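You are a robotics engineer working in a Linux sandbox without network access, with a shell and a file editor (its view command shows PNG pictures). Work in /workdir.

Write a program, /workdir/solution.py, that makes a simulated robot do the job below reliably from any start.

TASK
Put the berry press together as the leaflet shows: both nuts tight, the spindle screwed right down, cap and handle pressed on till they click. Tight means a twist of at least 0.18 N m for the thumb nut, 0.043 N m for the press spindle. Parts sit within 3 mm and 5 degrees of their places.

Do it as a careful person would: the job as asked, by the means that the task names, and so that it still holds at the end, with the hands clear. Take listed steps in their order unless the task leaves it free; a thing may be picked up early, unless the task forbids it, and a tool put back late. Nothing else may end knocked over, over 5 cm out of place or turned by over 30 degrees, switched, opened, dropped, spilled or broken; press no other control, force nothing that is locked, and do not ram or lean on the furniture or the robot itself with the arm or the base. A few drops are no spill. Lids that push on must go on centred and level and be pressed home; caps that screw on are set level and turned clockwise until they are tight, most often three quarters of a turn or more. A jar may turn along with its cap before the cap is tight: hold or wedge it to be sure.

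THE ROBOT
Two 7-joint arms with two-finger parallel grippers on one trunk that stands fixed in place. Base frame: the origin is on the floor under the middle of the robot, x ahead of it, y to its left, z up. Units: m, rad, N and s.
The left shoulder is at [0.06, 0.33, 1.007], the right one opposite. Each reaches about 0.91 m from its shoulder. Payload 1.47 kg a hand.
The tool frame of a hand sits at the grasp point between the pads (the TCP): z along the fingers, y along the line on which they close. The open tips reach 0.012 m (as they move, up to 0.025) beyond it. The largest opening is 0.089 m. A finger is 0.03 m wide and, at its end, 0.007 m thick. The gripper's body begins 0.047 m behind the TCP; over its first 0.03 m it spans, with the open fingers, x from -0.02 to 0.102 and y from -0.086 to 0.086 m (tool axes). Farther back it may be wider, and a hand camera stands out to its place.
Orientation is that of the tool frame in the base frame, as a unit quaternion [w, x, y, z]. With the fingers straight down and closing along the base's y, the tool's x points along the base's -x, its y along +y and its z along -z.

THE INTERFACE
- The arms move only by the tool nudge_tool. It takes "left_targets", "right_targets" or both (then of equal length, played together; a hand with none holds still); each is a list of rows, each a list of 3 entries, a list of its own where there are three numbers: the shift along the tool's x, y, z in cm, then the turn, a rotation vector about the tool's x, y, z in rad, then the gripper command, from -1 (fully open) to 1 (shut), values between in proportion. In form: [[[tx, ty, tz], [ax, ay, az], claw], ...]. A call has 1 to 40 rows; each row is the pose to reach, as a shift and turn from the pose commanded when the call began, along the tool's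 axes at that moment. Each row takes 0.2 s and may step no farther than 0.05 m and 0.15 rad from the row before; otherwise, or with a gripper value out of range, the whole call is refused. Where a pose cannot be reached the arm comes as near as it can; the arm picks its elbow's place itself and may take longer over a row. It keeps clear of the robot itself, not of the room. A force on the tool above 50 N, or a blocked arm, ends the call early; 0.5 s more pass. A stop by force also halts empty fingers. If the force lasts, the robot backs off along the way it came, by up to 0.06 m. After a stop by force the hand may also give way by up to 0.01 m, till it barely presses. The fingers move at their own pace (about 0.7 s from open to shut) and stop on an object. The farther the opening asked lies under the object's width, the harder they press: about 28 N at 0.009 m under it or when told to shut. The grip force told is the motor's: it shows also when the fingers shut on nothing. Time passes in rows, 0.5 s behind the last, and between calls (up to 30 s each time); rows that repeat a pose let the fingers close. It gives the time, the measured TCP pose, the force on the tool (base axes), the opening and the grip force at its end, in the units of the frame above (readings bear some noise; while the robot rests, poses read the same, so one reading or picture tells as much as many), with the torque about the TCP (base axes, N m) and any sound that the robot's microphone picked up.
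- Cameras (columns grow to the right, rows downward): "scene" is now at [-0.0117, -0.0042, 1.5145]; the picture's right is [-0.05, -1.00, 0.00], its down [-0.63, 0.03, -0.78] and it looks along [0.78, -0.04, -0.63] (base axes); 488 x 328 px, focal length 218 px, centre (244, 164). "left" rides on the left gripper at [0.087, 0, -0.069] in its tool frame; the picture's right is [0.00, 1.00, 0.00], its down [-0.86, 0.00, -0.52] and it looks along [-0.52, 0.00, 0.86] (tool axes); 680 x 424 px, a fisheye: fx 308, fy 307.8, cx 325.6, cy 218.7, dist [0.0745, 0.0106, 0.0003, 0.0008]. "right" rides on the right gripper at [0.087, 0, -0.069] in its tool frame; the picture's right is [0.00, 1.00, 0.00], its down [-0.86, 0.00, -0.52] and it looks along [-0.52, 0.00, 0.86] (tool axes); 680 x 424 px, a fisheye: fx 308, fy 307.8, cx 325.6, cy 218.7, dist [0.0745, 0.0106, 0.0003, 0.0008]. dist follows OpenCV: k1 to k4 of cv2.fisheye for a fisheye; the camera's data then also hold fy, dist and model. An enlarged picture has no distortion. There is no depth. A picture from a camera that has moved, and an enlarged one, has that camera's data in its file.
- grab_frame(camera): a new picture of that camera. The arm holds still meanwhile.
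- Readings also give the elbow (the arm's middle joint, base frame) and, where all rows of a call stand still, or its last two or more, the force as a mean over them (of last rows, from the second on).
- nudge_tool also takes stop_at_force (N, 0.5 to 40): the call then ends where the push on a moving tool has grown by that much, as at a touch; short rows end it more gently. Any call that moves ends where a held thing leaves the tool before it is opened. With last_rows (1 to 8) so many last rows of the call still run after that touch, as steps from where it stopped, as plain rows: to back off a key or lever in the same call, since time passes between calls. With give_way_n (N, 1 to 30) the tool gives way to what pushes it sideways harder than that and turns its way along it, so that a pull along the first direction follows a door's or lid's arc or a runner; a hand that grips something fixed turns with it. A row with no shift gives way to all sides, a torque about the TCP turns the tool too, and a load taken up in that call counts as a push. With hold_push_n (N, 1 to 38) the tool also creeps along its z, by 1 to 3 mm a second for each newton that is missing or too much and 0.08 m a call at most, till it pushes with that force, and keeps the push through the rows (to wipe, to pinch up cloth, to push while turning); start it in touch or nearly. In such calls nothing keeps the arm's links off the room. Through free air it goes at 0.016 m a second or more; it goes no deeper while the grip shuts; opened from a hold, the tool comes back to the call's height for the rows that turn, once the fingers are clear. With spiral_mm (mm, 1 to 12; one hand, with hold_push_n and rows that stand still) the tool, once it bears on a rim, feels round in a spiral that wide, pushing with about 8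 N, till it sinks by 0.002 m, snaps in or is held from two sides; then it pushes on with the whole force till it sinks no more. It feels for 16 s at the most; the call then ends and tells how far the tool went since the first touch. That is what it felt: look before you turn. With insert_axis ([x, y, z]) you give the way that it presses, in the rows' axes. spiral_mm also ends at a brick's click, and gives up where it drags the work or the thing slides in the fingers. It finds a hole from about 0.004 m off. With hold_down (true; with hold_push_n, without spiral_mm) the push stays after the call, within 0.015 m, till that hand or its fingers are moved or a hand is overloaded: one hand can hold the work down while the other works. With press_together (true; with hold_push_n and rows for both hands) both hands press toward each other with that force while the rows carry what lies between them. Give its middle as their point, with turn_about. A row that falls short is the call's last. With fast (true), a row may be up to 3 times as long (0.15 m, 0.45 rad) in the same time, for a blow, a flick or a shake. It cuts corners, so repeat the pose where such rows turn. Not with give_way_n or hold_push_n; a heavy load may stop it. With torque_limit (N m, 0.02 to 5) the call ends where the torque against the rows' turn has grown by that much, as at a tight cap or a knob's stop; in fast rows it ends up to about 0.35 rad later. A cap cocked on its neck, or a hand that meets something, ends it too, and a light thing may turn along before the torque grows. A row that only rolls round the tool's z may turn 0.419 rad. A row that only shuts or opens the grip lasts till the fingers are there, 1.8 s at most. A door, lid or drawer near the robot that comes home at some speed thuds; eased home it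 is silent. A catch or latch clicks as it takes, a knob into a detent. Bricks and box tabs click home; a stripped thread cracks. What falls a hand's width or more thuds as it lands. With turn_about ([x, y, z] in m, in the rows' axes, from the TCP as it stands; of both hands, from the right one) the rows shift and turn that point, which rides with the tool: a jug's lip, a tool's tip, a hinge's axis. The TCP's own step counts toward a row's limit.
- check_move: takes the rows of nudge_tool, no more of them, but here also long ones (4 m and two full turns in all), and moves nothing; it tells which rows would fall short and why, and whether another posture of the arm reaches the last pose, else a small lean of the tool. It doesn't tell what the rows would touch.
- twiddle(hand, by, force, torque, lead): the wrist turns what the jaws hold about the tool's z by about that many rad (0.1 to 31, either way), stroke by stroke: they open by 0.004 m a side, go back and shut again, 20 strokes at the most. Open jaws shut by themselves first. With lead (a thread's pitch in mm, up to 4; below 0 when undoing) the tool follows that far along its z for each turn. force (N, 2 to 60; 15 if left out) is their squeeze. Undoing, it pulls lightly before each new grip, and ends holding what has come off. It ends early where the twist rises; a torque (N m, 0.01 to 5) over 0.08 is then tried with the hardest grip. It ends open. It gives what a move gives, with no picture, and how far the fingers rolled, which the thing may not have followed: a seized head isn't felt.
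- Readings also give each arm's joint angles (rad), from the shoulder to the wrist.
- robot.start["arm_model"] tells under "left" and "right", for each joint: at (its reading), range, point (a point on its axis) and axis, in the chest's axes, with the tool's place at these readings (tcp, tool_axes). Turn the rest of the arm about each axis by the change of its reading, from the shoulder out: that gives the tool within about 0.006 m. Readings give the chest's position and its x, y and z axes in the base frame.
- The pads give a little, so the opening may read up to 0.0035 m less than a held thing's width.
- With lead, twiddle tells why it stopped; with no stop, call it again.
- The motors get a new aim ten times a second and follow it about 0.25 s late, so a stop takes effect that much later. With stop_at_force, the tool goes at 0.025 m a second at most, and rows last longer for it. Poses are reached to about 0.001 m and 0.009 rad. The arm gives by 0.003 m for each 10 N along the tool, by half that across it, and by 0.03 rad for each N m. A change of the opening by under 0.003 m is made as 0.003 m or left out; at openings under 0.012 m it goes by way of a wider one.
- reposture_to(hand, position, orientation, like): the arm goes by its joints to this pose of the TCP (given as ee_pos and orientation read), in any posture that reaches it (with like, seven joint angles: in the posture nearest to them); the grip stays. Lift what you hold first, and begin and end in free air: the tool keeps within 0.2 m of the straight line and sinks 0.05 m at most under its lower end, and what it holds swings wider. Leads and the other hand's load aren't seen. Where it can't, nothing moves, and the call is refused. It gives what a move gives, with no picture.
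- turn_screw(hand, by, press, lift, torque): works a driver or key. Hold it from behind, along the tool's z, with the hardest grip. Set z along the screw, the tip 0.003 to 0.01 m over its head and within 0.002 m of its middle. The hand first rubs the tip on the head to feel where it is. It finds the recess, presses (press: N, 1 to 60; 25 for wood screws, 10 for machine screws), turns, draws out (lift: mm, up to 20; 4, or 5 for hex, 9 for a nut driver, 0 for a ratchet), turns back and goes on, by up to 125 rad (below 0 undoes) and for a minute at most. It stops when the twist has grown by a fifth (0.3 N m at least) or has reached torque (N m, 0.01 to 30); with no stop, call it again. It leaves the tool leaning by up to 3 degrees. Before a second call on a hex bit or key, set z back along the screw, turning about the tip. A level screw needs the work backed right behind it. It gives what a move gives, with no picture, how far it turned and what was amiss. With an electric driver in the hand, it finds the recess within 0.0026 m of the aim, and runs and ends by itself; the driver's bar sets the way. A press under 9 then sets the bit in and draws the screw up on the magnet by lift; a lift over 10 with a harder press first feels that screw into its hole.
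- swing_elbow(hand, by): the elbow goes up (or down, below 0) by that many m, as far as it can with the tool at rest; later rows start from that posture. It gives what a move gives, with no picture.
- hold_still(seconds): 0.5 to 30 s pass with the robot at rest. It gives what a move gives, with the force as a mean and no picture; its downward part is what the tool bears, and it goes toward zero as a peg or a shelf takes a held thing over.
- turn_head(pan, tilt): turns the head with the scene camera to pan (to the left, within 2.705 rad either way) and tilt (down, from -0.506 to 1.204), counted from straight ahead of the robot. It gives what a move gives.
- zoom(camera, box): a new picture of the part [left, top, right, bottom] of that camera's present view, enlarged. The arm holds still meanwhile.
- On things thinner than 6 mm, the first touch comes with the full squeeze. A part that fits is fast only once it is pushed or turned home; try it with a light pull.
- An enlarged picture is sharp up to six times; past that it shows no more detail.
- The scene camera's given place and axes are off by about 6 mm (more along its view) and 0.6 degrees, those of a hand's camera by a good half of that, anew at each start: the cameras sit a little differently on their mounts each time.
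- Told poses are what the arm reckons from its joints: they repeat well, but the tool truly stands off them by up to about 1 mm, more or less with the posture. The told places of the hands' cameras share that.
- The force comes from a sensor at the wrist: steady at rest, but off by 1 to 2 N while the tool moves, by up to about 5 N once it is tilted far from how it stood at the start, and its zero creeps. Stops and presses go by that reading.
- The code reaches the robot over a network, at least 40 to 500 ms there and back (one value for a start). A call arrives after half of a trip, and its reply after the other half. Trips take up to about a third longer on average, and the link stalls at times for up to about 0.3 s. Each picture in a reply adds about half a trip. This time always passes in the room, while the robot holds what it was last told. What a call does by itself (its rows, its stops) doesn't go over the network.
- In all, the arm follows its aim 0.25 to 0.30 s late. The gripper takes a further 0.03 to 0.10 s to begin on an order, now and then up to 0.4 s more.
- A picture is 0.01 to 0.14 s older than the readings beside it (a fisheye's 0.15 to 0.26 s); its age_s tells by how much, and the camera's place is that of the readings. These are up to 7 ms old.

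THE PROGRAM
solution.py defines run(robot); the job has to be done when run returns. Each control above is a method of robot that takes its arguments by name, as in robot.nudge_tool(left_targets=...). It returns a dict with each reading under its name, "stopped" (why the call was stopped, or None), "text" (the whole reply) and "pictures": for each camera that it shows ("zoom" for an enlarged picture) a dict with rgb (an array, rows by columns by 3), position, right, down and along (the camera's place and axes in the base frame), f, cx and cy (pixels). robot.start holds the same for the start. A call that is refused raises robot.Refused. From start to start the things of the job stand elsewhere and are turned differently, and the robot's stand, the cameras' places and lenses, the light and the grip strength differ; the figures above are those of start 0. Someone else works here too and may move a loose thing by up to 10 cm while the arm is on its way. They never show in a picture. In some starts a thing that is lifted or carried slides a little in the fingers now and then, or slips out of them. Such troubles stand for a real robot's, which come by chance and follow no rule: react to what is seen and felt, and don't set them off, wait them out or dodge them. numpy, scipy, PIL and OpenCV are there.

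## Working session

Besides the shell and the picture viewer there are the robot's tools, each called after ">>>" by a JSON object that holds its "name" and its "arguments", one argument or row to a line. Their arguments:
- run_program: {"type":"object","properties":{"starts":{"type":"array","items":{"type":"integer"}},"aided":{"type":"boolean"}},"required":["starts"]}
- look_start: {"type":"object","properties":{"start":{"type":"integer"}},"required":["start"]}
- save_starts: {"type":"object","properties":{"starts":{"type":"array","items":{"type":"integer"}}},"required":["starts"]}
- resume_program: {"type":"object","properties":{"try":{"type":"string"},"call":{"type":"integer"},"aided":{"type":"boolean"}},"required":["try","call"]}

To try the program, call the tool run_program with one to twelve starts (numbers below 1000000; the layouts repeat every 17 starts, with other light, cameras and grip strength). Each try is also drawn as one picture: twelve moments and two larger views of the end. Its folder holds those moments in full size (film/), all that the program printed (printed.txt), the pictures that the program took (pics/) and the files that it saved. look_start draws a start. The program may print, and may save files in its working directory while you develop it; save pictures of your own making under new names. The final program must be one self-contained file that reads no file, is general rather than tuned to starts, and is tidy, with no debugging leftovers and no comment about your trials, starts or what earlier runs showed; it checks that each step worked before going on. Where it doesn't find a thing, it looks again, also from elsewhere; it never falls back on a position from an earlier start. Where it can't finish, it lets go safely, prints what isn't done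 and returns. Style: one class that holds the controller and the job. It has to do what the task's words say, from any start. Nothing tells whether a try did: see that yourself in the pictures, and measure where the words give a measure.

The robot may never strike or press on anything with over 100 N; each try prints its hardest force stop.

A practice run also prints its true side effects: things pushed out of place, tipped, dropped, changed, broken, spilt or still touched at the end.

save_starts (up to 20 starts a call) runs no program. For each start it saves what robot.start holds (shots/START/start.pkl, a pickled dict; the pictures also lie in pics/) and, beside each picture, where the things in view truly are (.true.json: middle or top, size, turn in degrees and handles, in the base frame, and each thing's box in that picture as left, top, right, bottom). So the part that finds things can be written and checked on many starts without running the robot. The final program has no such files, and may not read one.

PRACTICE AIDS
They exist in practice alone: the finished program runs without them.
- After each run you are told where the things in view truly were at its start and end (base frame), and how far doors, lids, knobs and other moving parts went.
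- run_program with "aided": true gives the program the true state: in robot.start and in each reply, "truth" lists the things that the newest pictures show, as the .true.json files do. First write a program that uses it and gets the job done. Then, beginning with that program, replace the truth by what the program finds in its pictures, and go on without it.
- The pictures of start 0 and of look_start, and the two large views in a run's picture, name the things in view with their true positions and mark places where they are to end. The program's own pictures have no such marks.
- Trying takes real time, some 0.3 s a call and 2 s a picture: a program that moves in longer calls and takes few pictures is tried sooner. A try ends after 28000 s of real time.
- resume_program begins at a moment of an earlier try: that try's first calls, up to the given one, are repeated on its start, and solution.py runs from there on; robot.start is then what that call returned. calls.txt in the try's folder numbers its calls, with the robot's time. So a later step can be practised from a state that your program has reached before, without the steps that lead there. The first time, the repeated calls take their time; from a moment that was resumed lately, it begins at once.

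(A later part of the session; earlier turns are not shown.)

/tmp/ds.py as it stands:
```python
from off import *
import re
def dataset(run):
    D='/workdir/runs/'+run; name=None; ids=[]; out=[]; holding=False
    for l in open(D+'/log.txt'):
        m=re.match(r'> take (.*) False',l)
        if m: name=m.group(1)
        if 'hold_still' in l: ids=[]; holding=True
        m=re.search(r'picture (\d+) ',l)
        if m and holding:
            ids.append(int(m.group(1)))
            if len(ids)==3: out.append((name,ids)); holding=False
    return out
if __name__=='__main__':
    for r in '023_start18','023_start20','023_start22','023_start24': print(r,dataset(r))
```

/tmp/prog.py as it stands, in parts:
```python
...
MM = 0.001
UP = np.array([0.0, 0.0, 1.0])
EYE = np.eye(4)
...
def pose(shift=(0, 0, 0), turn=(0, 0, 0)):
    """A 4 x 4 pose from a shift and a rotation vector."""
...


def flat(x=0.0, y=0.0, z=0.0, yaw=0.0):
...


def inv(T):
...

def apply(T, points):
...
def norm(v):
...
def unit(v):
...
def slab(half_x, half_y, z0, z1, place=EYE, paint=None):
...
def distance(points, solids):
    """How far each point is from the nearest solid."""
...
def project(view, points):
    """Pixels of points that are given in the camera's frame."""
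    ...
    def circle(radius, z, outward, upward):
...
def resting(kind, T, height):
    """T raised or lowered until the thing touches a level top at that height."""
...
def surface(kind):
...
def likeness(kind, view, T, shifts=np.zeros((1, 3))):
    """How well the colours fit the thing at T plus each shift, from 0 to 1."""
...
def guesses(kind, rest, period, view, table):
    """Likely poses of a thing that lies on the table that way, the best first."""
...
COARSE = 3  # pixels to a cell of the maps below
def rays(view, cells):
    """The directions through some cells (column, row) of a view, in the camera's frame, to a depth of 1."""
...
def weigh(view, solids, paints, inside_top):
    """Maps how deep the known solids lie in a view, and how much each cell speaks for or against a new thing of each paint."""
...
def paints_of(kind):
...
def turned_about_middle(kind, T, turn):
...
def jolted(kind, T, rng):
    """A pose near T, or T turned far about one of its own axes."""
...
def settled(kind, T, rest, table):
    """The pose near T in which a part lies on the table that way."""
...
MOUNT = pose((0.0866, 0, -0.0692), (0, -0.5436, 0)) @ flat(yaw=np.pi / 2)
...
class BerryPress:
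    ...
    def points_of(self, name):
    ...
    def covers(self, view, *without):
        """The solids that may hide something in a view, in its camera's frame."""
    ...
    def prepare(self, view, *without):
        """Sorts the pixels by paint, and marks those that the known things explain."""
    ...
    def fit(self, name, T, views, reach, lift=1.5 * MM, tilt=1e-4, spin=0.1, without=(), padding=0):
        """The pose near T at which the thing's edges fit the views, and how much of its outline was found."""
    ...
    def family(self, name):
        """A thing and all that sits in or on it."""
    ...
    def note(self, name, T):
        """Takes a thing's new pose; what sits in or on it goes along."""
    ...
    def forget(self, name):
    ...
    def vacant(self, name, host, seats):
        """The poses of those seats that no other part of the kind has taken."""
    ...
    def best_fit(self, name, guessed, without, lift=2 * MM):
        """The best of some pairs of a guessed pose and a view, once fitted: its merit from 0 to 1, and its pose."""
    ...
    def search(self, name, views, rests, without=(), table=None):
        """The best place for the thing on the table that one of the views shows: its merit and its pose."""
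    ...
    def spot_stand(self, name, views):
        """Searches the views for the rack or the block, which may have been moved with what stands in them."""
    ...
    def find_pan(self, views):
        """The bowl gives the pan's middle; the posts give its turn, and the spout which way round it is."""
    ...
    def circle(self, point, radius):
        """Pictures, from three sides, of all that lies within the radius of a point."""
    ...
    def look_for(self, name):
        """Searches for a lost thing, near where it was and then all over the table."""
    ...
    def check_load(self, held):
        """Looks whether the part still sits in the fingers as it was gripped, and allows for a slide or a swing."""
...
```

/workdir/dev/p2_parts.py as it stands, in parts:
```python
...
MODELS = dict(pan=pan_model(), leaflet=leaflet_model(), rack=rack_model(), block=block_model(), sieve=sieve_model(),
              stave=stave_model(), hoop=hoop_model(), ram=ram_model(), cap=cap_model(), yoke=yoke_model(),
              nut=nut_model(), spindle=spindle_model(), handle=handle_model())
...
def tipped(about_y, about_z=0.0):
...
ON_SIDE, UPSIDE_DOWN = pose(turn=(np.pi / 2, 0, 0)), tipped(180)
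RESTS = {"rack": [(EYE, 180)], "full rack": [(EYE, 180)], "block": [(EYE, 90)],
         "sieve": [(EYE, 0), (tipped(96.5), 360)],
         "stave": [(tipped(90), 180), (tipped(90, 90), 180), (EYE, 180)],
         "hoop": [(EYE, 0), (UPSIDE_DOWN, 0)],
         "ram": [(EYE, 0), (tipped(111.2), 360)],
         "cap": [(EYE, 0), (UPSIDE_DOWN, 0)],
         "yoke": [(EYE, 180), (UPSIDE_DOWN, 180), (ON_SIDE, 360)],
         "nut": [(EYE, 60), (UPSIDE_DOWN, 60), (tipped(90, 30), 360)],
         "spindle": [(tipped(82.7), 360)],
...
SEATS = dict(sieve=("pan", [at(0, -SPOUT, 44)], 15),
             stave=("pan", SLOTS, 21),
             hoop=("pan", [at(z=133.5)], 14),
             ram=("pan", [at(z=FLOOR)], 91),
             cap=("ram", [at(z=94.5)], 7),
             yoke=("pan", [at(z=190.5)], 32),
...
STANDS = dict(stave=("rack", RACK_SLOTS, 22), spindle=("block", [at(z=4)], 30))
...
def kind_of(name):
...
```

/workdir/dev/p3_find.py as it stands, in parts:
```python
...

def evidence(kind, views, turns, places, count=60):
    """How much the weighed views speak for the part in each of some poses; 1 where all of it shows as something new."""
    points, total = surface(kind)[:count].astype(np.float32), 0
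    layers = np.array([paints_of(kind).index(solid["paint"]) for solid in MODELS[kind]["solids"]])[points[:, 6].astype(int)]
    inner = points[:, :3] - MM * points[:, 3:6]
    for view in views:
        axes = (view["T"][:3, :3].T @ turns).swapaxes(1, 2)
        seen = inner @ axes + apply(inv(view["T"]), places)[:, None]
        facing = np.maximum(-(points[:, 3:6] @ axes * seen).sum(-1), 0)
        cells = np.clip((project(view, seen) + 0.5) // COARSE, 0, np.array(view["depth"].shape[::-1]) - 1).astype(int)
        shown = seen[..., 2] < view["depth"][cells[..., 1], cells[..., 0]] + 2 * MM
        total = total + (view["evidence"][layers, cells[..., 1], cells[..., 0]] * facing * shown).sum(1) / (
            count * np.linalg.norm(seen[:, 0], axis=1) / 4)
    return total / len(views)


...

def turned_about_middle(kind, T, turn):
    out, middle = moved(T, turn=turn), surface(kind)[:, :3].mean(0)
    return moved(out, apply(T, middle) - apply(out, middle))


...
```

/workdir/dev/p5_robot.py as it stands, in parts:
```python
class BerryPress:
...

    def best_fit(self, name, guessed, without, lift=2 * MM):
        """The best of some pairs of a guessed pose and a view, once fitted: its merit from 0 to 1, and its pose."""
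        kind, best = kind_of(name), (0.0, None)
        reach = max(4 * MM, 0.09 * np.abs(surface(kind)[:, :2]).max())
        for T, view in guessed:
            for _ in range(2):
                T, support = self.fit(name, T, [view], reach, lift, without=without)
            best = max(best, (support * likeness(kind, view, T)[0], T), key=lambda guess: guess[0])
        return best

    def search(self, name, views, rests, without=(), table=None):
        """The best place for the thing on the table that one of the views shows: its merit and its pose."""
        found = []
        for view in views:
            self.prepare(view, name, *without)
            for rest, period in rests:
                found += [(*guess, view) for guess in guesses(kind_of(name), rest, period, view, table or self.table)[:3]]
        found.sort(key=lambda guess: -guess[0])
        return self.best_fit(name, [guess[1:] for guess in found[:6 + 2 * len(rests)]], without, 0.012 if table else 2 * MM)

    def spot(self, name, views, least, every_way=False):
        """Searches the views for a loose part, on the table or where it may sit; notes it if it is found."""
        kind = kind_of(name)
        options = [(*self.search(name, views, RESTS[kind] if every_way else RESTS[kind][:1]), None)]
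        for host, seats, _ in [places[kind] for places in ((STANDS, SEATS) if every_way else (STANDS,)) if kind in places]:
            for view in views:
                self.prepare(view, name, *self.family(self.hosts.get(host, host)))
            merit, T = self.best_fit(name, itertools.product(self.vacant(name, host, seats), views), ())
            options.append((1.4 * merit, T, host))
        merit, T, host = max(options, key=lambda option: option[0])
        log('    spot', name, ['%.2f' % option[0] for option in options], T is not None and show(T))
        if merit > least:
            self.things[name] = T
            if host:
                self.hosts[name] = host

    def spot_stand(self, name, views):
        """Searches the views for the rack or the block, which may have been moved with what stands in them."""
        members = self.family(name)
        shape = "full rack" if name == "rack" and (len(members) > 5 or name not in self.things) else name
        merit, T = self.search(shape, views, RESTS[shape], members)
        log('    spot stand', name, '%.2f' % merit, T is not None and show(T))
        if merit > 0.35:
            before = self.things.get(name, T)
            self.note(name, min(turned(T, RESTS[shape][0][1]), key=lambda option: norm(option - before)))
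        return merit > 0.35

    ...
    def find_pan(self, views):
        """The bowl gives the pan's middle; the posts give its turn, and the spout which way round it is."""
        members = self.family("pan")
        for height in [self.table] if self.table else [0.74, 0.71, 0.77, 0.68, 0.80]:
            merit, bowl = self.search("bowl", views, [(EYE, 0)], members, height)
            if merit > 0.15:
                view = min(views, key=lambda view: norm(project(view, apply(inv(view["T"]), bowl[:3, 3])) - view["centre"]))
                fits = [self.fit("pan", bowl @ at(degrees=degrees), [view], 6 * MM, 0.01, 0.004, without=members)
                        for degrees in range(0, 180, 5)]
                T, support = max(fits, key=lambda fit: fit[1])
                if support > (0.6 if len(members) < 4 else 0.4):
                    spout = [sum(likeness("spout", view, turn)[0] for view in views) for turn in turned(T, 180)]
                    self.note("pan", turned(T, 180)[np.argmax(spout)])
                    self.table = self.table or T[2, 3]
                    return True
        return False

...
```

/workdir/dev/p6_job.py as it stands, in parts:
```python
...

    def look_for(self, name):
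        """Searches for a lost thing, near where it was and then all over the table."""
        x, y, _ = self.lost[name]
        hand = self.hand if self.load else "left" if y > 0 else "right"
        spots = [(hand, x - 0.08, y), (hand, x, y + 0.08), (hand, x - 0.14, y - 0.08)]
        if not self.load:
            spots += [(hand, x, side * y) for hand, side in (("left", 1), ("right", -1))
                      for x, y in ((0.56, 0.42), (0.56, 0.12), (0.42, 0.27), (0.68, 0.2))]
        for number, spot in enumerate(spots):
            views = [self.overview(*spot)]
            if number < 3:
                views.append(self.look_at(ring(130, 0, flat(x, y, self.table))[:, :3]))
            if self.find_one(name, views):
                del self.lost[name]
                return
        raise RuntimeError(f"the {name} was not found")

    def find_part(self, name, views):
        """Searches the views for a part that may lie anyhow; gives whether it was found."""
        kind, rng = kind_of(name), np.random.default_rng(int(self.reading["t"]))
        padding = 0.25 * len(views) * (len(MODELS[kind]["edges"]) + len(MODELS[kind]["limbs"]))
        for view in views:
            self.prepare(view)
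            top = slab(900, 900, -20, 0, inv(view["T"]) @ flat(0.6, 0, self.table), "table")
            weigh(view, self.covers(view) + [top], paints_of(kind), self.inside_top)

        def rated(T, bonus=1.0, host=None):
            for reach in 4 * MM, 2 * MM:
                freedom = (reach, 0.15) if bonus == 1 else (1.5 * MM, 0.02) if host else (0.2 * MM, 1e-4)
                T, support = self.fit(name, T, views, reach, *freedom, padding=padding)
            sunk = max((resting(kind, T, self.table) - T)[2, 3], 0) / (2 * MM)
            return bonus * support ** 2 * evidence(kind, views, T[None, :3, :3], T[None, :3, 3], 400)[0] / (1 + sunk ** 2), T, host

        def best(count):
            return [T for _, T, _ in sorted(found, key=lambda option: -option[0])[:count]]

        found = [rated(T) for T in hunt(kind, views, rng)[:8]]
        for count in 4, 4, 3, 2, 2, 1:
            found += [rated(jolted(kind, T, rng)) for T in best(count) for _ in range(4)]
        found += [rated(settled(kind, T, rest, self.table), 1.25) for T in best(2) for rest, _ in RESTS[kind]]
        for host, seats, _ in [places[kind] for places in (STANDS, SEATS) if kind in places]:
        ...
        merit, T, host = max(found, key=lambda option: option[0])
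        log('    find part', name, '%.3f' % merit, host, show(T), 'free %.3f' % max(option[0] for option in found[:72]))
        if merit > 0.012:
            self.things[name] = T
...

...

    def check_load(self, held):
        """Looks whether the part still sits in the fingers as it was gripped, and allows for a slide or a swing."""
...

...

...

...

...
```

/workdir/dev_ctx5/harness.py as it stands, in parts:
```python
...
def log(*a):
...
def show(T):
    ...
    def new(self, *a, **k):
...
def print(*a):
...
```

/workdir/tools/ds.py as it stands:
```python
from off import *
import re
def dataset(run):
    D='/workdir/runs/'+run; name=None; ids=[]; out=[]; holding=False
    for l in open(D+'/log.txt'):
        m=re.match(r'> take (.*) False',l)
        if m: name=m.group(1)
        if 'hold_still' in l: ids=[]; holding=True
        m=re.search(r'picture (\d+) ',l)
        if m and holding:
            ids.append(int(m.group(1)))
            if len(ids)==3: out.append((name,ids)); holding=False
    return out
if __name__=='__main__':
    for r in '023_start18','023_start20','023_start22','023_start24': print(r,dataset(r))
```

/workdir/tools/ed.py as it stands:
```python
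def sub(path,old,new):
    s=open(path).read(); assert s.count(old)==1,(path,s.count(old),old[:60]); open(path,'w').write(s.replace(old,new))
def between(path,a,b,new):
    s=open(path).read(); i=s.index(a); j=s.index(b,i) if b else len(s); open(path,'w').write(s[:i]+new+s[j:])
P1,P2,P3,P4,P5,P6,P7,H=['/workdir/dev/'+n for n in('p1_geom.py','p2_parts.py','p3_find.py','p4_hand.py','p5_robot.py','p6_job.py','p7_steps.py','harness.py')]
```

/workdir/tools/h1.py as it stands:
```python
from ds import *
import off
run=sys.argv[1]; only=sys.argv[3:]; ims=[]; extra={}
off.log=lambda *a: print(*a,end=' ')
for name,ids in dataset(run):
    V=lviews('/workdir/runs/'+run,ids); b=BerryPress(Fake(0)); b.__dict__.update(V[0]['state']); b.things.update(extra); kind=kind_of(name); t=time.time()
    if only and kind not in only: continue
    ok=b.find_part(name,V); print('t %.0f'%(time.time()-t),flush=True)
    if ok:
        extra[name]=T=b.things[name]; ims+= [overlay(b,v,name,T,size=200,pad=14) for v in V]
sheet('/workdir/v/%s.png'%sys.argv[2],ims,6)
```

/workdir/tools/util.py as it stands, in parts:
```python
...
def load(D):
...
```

View /workdir/v/a.png

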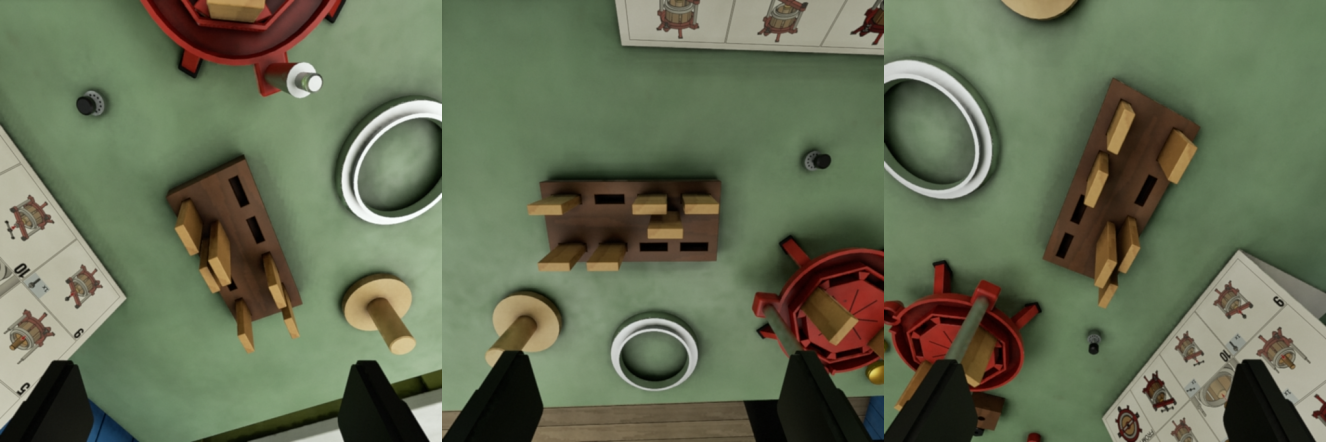

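View /workdir/v/e.png

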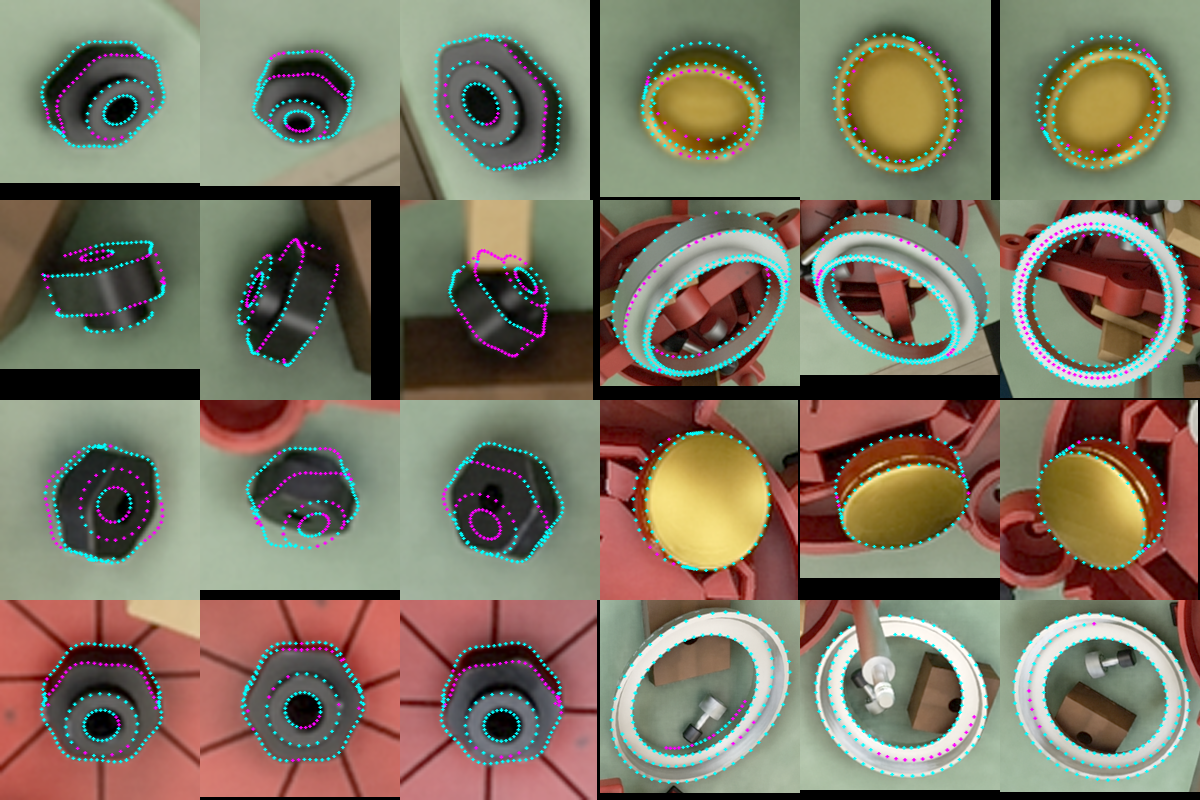

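```bash
cd /workdir; cat > /tmp/p.py <<'E'
from ed import *
between(P3,'def evidence(','def turned_about_middle','''def votes(view, seen, layers):
    """The evidence at points that are given in the camera's frame; none where a known solid hides them."""
    cells = np.clip((project(view, seen) + 0.5) // COARSE, 0, np.array(view["depth"].shape[::-1]) - 1).astype(int)
    shown = seen[..., 2] < view["depth"][cells[..., 1], cells[..., 0]] + 2 * MM
    return view["evidence"][layers, cells[..., 1], cells[..., 0]] * shown


def layers_of(kind, points):
    return np.array([paints_of(kind).index(solid["paint"]) for solid in MODELS[kind]["solids"]])[points[:, 6].astype(int)]


def evidence(kind, views, turns, places, count=80):
    """How much the weighed views speak for the part in each of some poses; 1 where all of it shows as something new."""
    points, total = surface(kind)[:count], 0
    for view in views:
        axes = (view["T"][:3, :3].T @ turns).swapaxes(1, 2)
        seen = (points[:, :3] - MM * points[:, 3:6]) @ axes + apply(inv(view["T"]), places)[:, None]
        facing = np.maximum(-(points[:, 3:6] @ axes * unit(seen)).sum(-1), 0)
        total = total + 4 * (votes(view, seen, layers_of(kind, points)) * facing).mean(1)
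    return total / len(views)


def seeds(kind, views, rng, count=12000):
    """Random poses (turns and places) that put a point of the part where the views agree on something new."""
    def drawn(weights, number):
        return rng.choice(len(weights), number, p=weights / weights.sum())

    spots = []
    for view in views:
        rows, columns = np.divmod(drawn(view["evidence"].max(0).clip(1e-3).ravel() ** 2, 3 * count), view["depth"].shape[1])
        depths = view["depth"][rows, columns] - 0.18 * rng.random(len(rows)) ** 2
        spots.append(apply(view["T"], rays(view, np.c_[columns, rows]) * depths[:, None]))
    spots = np.vstack(spots)
    points = rng.choice(surface(kind), len(spots))
    agreed = sum(votes(view, apply(inv(view["T"]), spots), layers_of(kind, points)) for view in views)
    chosen = drawn(agreed.clip(1e-3) ** 4, count)
    rests = np.array([rest[:3, :3] for rest, _ in RESTS[kind]])
    level = Rotation.from_rotvec(UP * rng.uniform(0, 2 * np.pi, (count, 1))).as_matrix() @ rng.choice(rests, count)
    turns = np.where(rng.random((count, 1, 1)) < 0.5, level, Rotation.from_quat(rng.normal(size=(count, 4))).as_matrix())
    return turns, spots[chosen] - (turns @ points[chosen, :3, None])[..., 0]


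def hunt(kind, views, rng):
    """Likely poses of a part, the best first: many random ones climb toward the evidence, and the poorer drop out."""
    points, (turns, places) = surface(kind)[:, :3], seeds(kind, views, rng)
    middle, size = points.mean(0), np.linalg.norm(points - points.mean(0), axis=1).max()
    scores = evidence(kind, views, turns, places)
    for number, share in zip(np.geomspace(1200, 100, 40).astype(int), np.geomspace(0.4, 0.03, 40)):
        keep = np.argsort(-scores)[:number]
        turns, places, scores = turns[keep], places[keep], scores[keep]
        for _ in range(2400 // (number + 400)):
            reach = share * rng.random((number, 1))
            tried = Rotation.from_rotvec(1.6 * reach * rng.normal(size=(number, 3))).as_matrix() @ turns
            shifted = places + (turns - tried) @ middle + 0.6 * size * reach * rng.normal(size=(number, 3))
            rated = evidence(kind, views, tried, shifted)
            better = rated > scores
            turns[better], places[better], scores[better] = tried[better], shifted[better], rated[better]
    found = []
    for index in np.argsort(-scores):
        T = pose(places[index], Rotation.from_matrix(turns[index]).as_rotvec())
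        if all(distance(apply(inv(other) @ T, points[:60]), MODELS[kind]["solids"]).clip(0).mean() > 0.04 * size for other in found):
            found.append(T)
    return found


''')
sub(P2,'(tipped(90, 30), 360)],','(tipped(90, 30), 360), (tipped(45, 30), 360)],')
sub(P6,'hunt(kind, views, rng)[:8]]','hunt(kind, views, rng)[:16]]')
sub(P6,'found[:72]','found[:80]')
E
tools/py /tmp/p.py;  (tools/py tools/h1.py 023_start20 a > /tmp/a.txt 2>&1 &&  tools/py tools/h1.py 023_start24 b >> /tmp/a.txt 2>&1 & tools/py tools/h1.py 023_start18 c > /tmp/b.txt 2>&1;  tools/py tools/h1.py 023_start22 d >> /tmp/b.txt 2>&1; wait); cat /tmp/a.txt /tmp/b.txt | cut -c15-
```

```text
stave 7 0.087 None [667.8 305.7 861.0 yaw 106.4 tilt 179.8] free 0.087 t 13
stave 5 0.156 None [535.8 87.0 828.3 yaw 176.5 tilt 89.1] free 0.156 t 13
stave 6 0.313 None [577.2 309.1 772.9 yaw 177.6 tilt 90.3] free 0.313 t 10
stave 8 0.164 None [583.4 74.3 906.9 yaw -173.5 tilt 180.0] free 0.164 t 13
sieve 0.049 None [567.5 90.2 814.1 yaw -110.0 tilt 8.5] free 0.049 t 15
nut 1 0.336 None [368.7 240.3 756.7 yaw -117.3 tilt 180.0] free 0.297 t 17
cap 0.568 None [675.3 11.4 752.2 yaw -133.8 tilt 180.0] free 0.481 t 15
nut 2 0.071 None [600.4 -70.0 756.1 yaw -57.0 tilt 89.7] free 0.071 t 16
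handle 0.055 None [548.2 86.1 814.6 yaw -75.6 tilt 6.7] free 0.055 t 17
spindle 0.050 None [496.8 470.0 751.0 yaw 66.7 tilt 84.8] free 0.050 t 14
yoke 0.058 None [517.8 81.8 833.0 yaw -6.2 tilt 92.6] free 0.058 t 21
ram 0.014 None [821.8 34.6 791.0 yaw 179.1 tilt 111.2] free 0.000 t 14
hoop 0.251 None [496.3 71.2 852.6 yaw -162.5 tilt 28.2] free 0.251 t 21
stave 1 0.035 None [612.6 374.8 777.9 yaw 176.9 tilt 97.8] free 0.035 t 10
stave 5 0.088 None [573.6 -62.5 814.2 yaw -178.5 tilt 0.7] free 0.088 t 14
stave 6 0.328 None [750.4 290.8 744.7 yaw -55.4 tilt 90.0] free 0.294 t 12
stave 7 0.239 None [576.6 -183.2 752.1 yaw -155.7 tilt 92.8] free 0.239 t 15
sieve 0.190 None [678.2 -108.0 741.9 yaw 160.5 tilt 0.3] free 0.190 t 18
cap 0.180 None [645.3 79.8 739.7 yaw -72.6 tilt 0.0] free 0.180 t 15
nut 2 0.045 None [548.5 -7.7 835.1 yaw 93.4 tilt 134.9] free 0.045 t 18
handle 0.074 None [472.7 -59.3 806.7 yaw 119.7 tilt 6.5] free 0.074 t 18
spindle 0.173 None [620.3 -158.6 749.0 yaw -170.1 tilt 84.1] free 0.173 t 17
yoke 0.129 None [595.7 -9.5 886.6 yaw -2.0 tilt 0.8] free 0.129 t 25
ram 0.003 None [686.9 -38.3 790.7 yaw -72.6 tilt 111.2] free 0.000 t 21
hoop 0.120 None [662.2 -88.8 784.3 yaw 50.1 tilt 39.2] free 0.120 t 24
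stave 1 0.568 None [594.2 264.3 745.0 yaw 118.8 tilt 90.0] free 0.426 t 12
stave 7 0.558 None [356.2 13.8 745.4 yaw -73.9 tilt 90.0] free 0.491 t 13
stave 5 0.320 None [593.3 302.5 760.9 yaw 94.7 tilt 99.2] free 0.320 t 12
stave 6 0.113 None [588.6 2.9 811.0 yaw -164.3 tilt 0.1] free 0.113 t 13
sieve 0.077 None [544.6 -148.4 752.5 yaw -15.9 tilt 93.4] free 0.077 t 16
nut 1 0.083 None [438.6 -72.2 765.4 yaw 48.3 tilt 161.3] free 0.083 t 16
cap 0.270 None [509.5 3.0 811.0 yaw 16.5 tilt 28.2] free 0.270 t 14
nut 2 0.143 None [571.9 -4.4 829.4 yaw 126.6 tilt 178.6] free 0.143 t 16
handle 0.181 None [547.5 14.8 812.3 yaw -83.4 tilt 0.3] free 0.181 t 17
spindle 0.003 None [916.5 392.0 750.1 yaw -54.7 tilt 30.1] free 0.003 t 10
yoke 0.404 None [729.7 -60.3 741.1 yaw 83.2 tilt 0.0] free 0.404 t 18
ram 0.288 None [613.7 -15.5 820.8 yaw -67.1 tilt 16.2] free 0.288 t 18
hoop 0.282 None [519.9 -177.8 787.4 yaw -135.1 tilt 159.9] free 0.282 t 17
stave 6 0.133 None [721.0 322.6 782.8 yaw -156.8 tilt 92.6] free 0.133 t 10
stave 7 0.001 None [729.0 191.4 744.9 yaw 114.3 tilt 90.0] free 0.001 t 12
stave 5 0.324 None [687.9 364.1 771.8 yaw -30.1 tilt 104.9] free 0.324 t 11
stave 1 0.107 None [572.7 -11.7 907.7 yaw -119.1 tilt 179.6] free 0.107 t 14
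sieve 0.037 None [693.2 -37.9 752.3 yaw 145.3 tilt 96.5] free 0.035 t 18
nut 1 0.056 None [589.9 -51.9 831.3 yaw -17.4 tilt 178.4] free 0.056 t 16
cap 0.013 None [545.2 376.0 766.2 yaw 162.8 tilt 147.8] free 0.013 t 11
nut 2 0.013 None [526.7 -47.1 829.1 yaw 80.0 tilt 134.6] free 0.013 t 17
handle 0.036 None [584.4 -25.2 816.9 yaw 157.2 tilt 5.9] free 0.036 t 19
spindle 0.102 None [708.8 -34.3 750.4 yaw -106.6 tilt 86.0] free 0.102 t 17
yoke 0.231 None [495.8 -125.0 787.0 yaw -119.4 tilt 24.4] free 0.231 t 24
ram 0.166 None [581.5 -18.5 847.6 yaw 110.4 tilt 40.5] free 0.166 t 22
hoop 0.198 None [774.1 20.4 779.2 yaw -83.3 tilt 171.6] free 0.198 t 21
```

```bash
cd /workdir; cat > /tmp/p.py <<'E'
from ed import *
# --- search flow
between(P6,'    def look_for(','    def check_load(','''    def look_for(self, name):
        """Searches for a lost thing: where it should be, round about there, and then all over the table."""
        last = self.lost[name][:2]
        spots = sorted(itertools.product((0.5, 0.72), (-0.45, -0.15, 0.15, 0.45)), key=lambda spot: norm(spot - last))
        found = name in self.things and self.find_closely(name)
        for spot in last, *spots:
            if found:
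                break
            views = self.circle(np.array([*spot, self.table + 0.03]), 0.22)
            if name == "pan":
                found = self.find_pan(views)
            elif name in ("rack", "block"):
                found = self.spot_stand(name, views)
            else:
                self.forget(name)
                if kind_of(name) in STANDS:
                    self.spot_stand(STANDS[kind_of(name)][0], views)
                found = self.find_part(name, views, 0.01) and self.find_closely(name)
        if not found:
            raise RuntimeError(f"the {name} was not found")
        del self.lost[name]

    def find_closely(self, name):
        if kind_of(name) not in SEATS or len(self.family(name)) > 1:
            return False
        points = self.points_of(name)
        middle = points.mean(0)
        return self.find_part(name, self.circle(middle, np.linalg.norm(points - middle, axis=1).max() + 0.02), 0.022)

    def find_part(self, name, views, least):
        """Searches the views for a part that may lie anyhow; gives whether it was found."""
        kind, before, rng = kind_of(name), self.forget(name), np.random.default_rng(int(self.reading["t"]))
        padding = 0.25 * len(views) * (len(MODELS[kind]["edges"]) + len(MODELS[kind]["limbs"]))
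        for view in views:
            self.prepare(view)
            top = slab(900, 900, -20, 0, inv(view["T"]) @ flat(0.6, 0, self.table), "table")
            weigh(view, self.covers(view) + [top], paints_of(kind), self.inside_top)

        def shown(T):
            return evidence(kind, views, T[None, :3, :3], T[None, :3, 3], 400)[0]

        def rated(T, bonus=1.0, lift=3 * MM, tilt=0.15, host=None):
            for reach in 4 * MM, 2 * MM:
                T, support = self.fit(name, T, views, reach, lift, tilt, 0.15, padding=padding)
            sunk = max((resting(kind, T, self.table) - T)[2, 3], 0) / (2 * MM)
            return bonus * support ** 2 * shown(T) / (1 + sunk ** 2), T, host

        def best(count):
            return [T for _, T, _ in sorted(found, key=lambda option: -option[0])[:count]]

        found = [rated(T) for T in hunt(kind, views, rng)[:16] + [before] * (before is not None)]
        for count in 4, 4, 3, 2, 2, 1:
            found += [rated(jolted(kind, T, rng)) for T in best(count) for _ in range(4)]
        free = best(1)[0]
        lying = [turned_about_middle(kind, settled(kind, free, rest, self.table), UP * np.radians(degrees))
                 for rest, period in RESTS[kind] for degrees in range(0, period or 1, 30)]
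        found += [rated(T, 1.25, 0.2 * MM, 1e-4) for T in lying if shown(T) > 0.5 * shown(free)]
        for host, seats, _ in [places[kind] for places in (STANDS, SEATS) if kind in places]:
            found += [rated(T, 1.4, 1.5 * MM, 0.02, host) for T in self.vacant(name, host, seats)]
        merit, T, host = max(found, key=lambda option: option[0])
        log('    find part', name, '%.3f' % merit, host, show(T), 'free %.3f' % max(option[0] for option in found[:80]))
        if merit > least:
            self.things[name] = T
            if host:
                self.hosts[name] = host
        return merit > least

''')
between(P5,'    def spot(self','    def spot_stand(','''    def spot(self, name, views, least):
        """Searches the views for a loose part that stands on the table as usual; notes it if it is found."""
        merit, T = self.search(name, views, RESTS[kind_of(name)][:1])
        log('    spot', name, '%.2f' % merit, T is not None and show(T))
        if merit > least:
            self.things[name] = T

''')
between(P5,'    def spot_stand(','        shape = "full rack"','''    def spot_stand(self, name, views):
        """Searches the views for the rack or the block, which may have been moved with what stands in them."""
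        members = self.family(name)
        if name in self.things:
            T, support = self.fit(name, self.things[name], views, 4 * MM, 0.3 * MM)
            if support > 0.5:
                self.note(name, T)
                return True
''')
sub(P5,'''        return self.best_fit(name, [guess[1:] for guess in found[:6 + 2 * len(rests)]], without, 0.012 if table else 2 * MM)''',
'''        return self.best_fit(name, [guess[1:] for guess in found[:8]], without, lift)''')
sub(P5,'''    def search(self, name, views, rests, without=(), table=None):
        """The best place for the thing on the table that one of the views shows: its merit and its pose."""
        found = []
        for view in views:
            self.prepare(view, name, *without)
            for rest, period in rests:
                found += [(*guess, view) for guess in guesses(kind_of(name), rest, period, view, table or self.table)[:3]]
''','''    def search(self, name, views, table, without=()):
        """The best place for the thing, standing as usual, that one of the views shows: its merit and its pose."""
        found, lift = [], 0.012 if not self.table else 2 * MM if self.mount[self.hand] is MOUNT else 0.3 * MM
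        for view in views:
            self.prepare(view, name, *without)
            found += [(*guess, view) for guess in guesses(kind_of(name), *RESTS[kind_of(name)][0], view, table)[:3]]
''')
sub(P5,'self.search(name, views, RESTS[kind_of(name)][:1])','self.search(name, views, self.table)')
sub(P5,'self.search(shape, views, RESTS[shape], members)','self.search(shape, views, self.table, members)')
sub(P5,'self.search("bowl", views, [(EYE, 0)], members, height)','self.search("bowl", views, height, members)')
sub(P2,'RESTS = {"rack"','RESTS = {"bowl": [(EYE, 0)], "rack"')
between(P5,'    def best_fit(','    def search(','')
sub(P5,'''        found.sort(key=lambda guess: -guess[0])
        return self.best_fit(name, [guess[1:] for guess in found[:8]], without, lift)
''','''        best, reach = (0.0, None), max(4 * MM, 0.09 * np.abs(surface(kind_of(name))[:, :2]).max())
        for _, T, view in sorted(found, key=lambda guess: -guess[0])[:8]:
            for _ in range(2):
                T, support = self.fit(name, T, [view], reach, lift, without=without)
            best = max(best, (support * likeness(kind_of(name), view, T)[0], T), key=lambda guess: guess[0])
        return best
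''')
E
tools/py /tmp/p.py; grep -l "spot spindle" runs/02[01]*/log.txt | while read f; do grep -m1 "spot spindle" $f; done;  grep -h -m1 "spot spindle" runs/018*/log.txt; tools/py -c "
import pickle
for n in range(17): w=pickle.load(open(f'/workdir/v/world{n}.pkl','rb')); print(n,w['hosts'].get('spindle'),round(w['things']['spindle'][2,2],2),end='; ')"
```

```text
    spot spindle ['0.46', '0.02'] [577.7 -279.3 739.1 yaw 91.1 tilt 81.6]
    spot spindle ['0.51', '0.00'] [573.2 -174.8 742.4 yaw 129.2 tilt 81.6]
    spot spindle ['0.49', '0.01'] [643.3 -92.5 736.0 yaw -109.9 tilt 81.6]
    spot spindle ['0.11', '0.81'] [740.2 -226.4 739.8 yaw 20.2 tilt 0.1]
    spot spindle ['0.57', '0.00'] [454.5 -91.3 737.2 yaw -178.1 tilt 82.7]
    spot spindle ['0.46', '0.00'] [531.2 -168.5 747.0 yaw 76.6 tilt 82.7]
    spot spindle ['0.60', '0.00'] [528.4 -230.6 738.8 yaw 56.8 tilt 82.7]
    spot spindle ['0.59', '0.00'] [702.0 -74.3 740.1 yaw -35.3 tilt 82.7]
0 None 0.15; 1 None 0.15; 2 None 0.15; 3 None 0.15; 4 None 0.15; 5 None 0.15; 6 None 0.15; 7 None 0.15; 8 None 0.15; 9 None 0.15; 10 None 0.15; 11 None 0.15; 12 block 1.0; 13 None 0.15; 14 None 0.15; 15 None 0.15; 16 None 0.15; 
```

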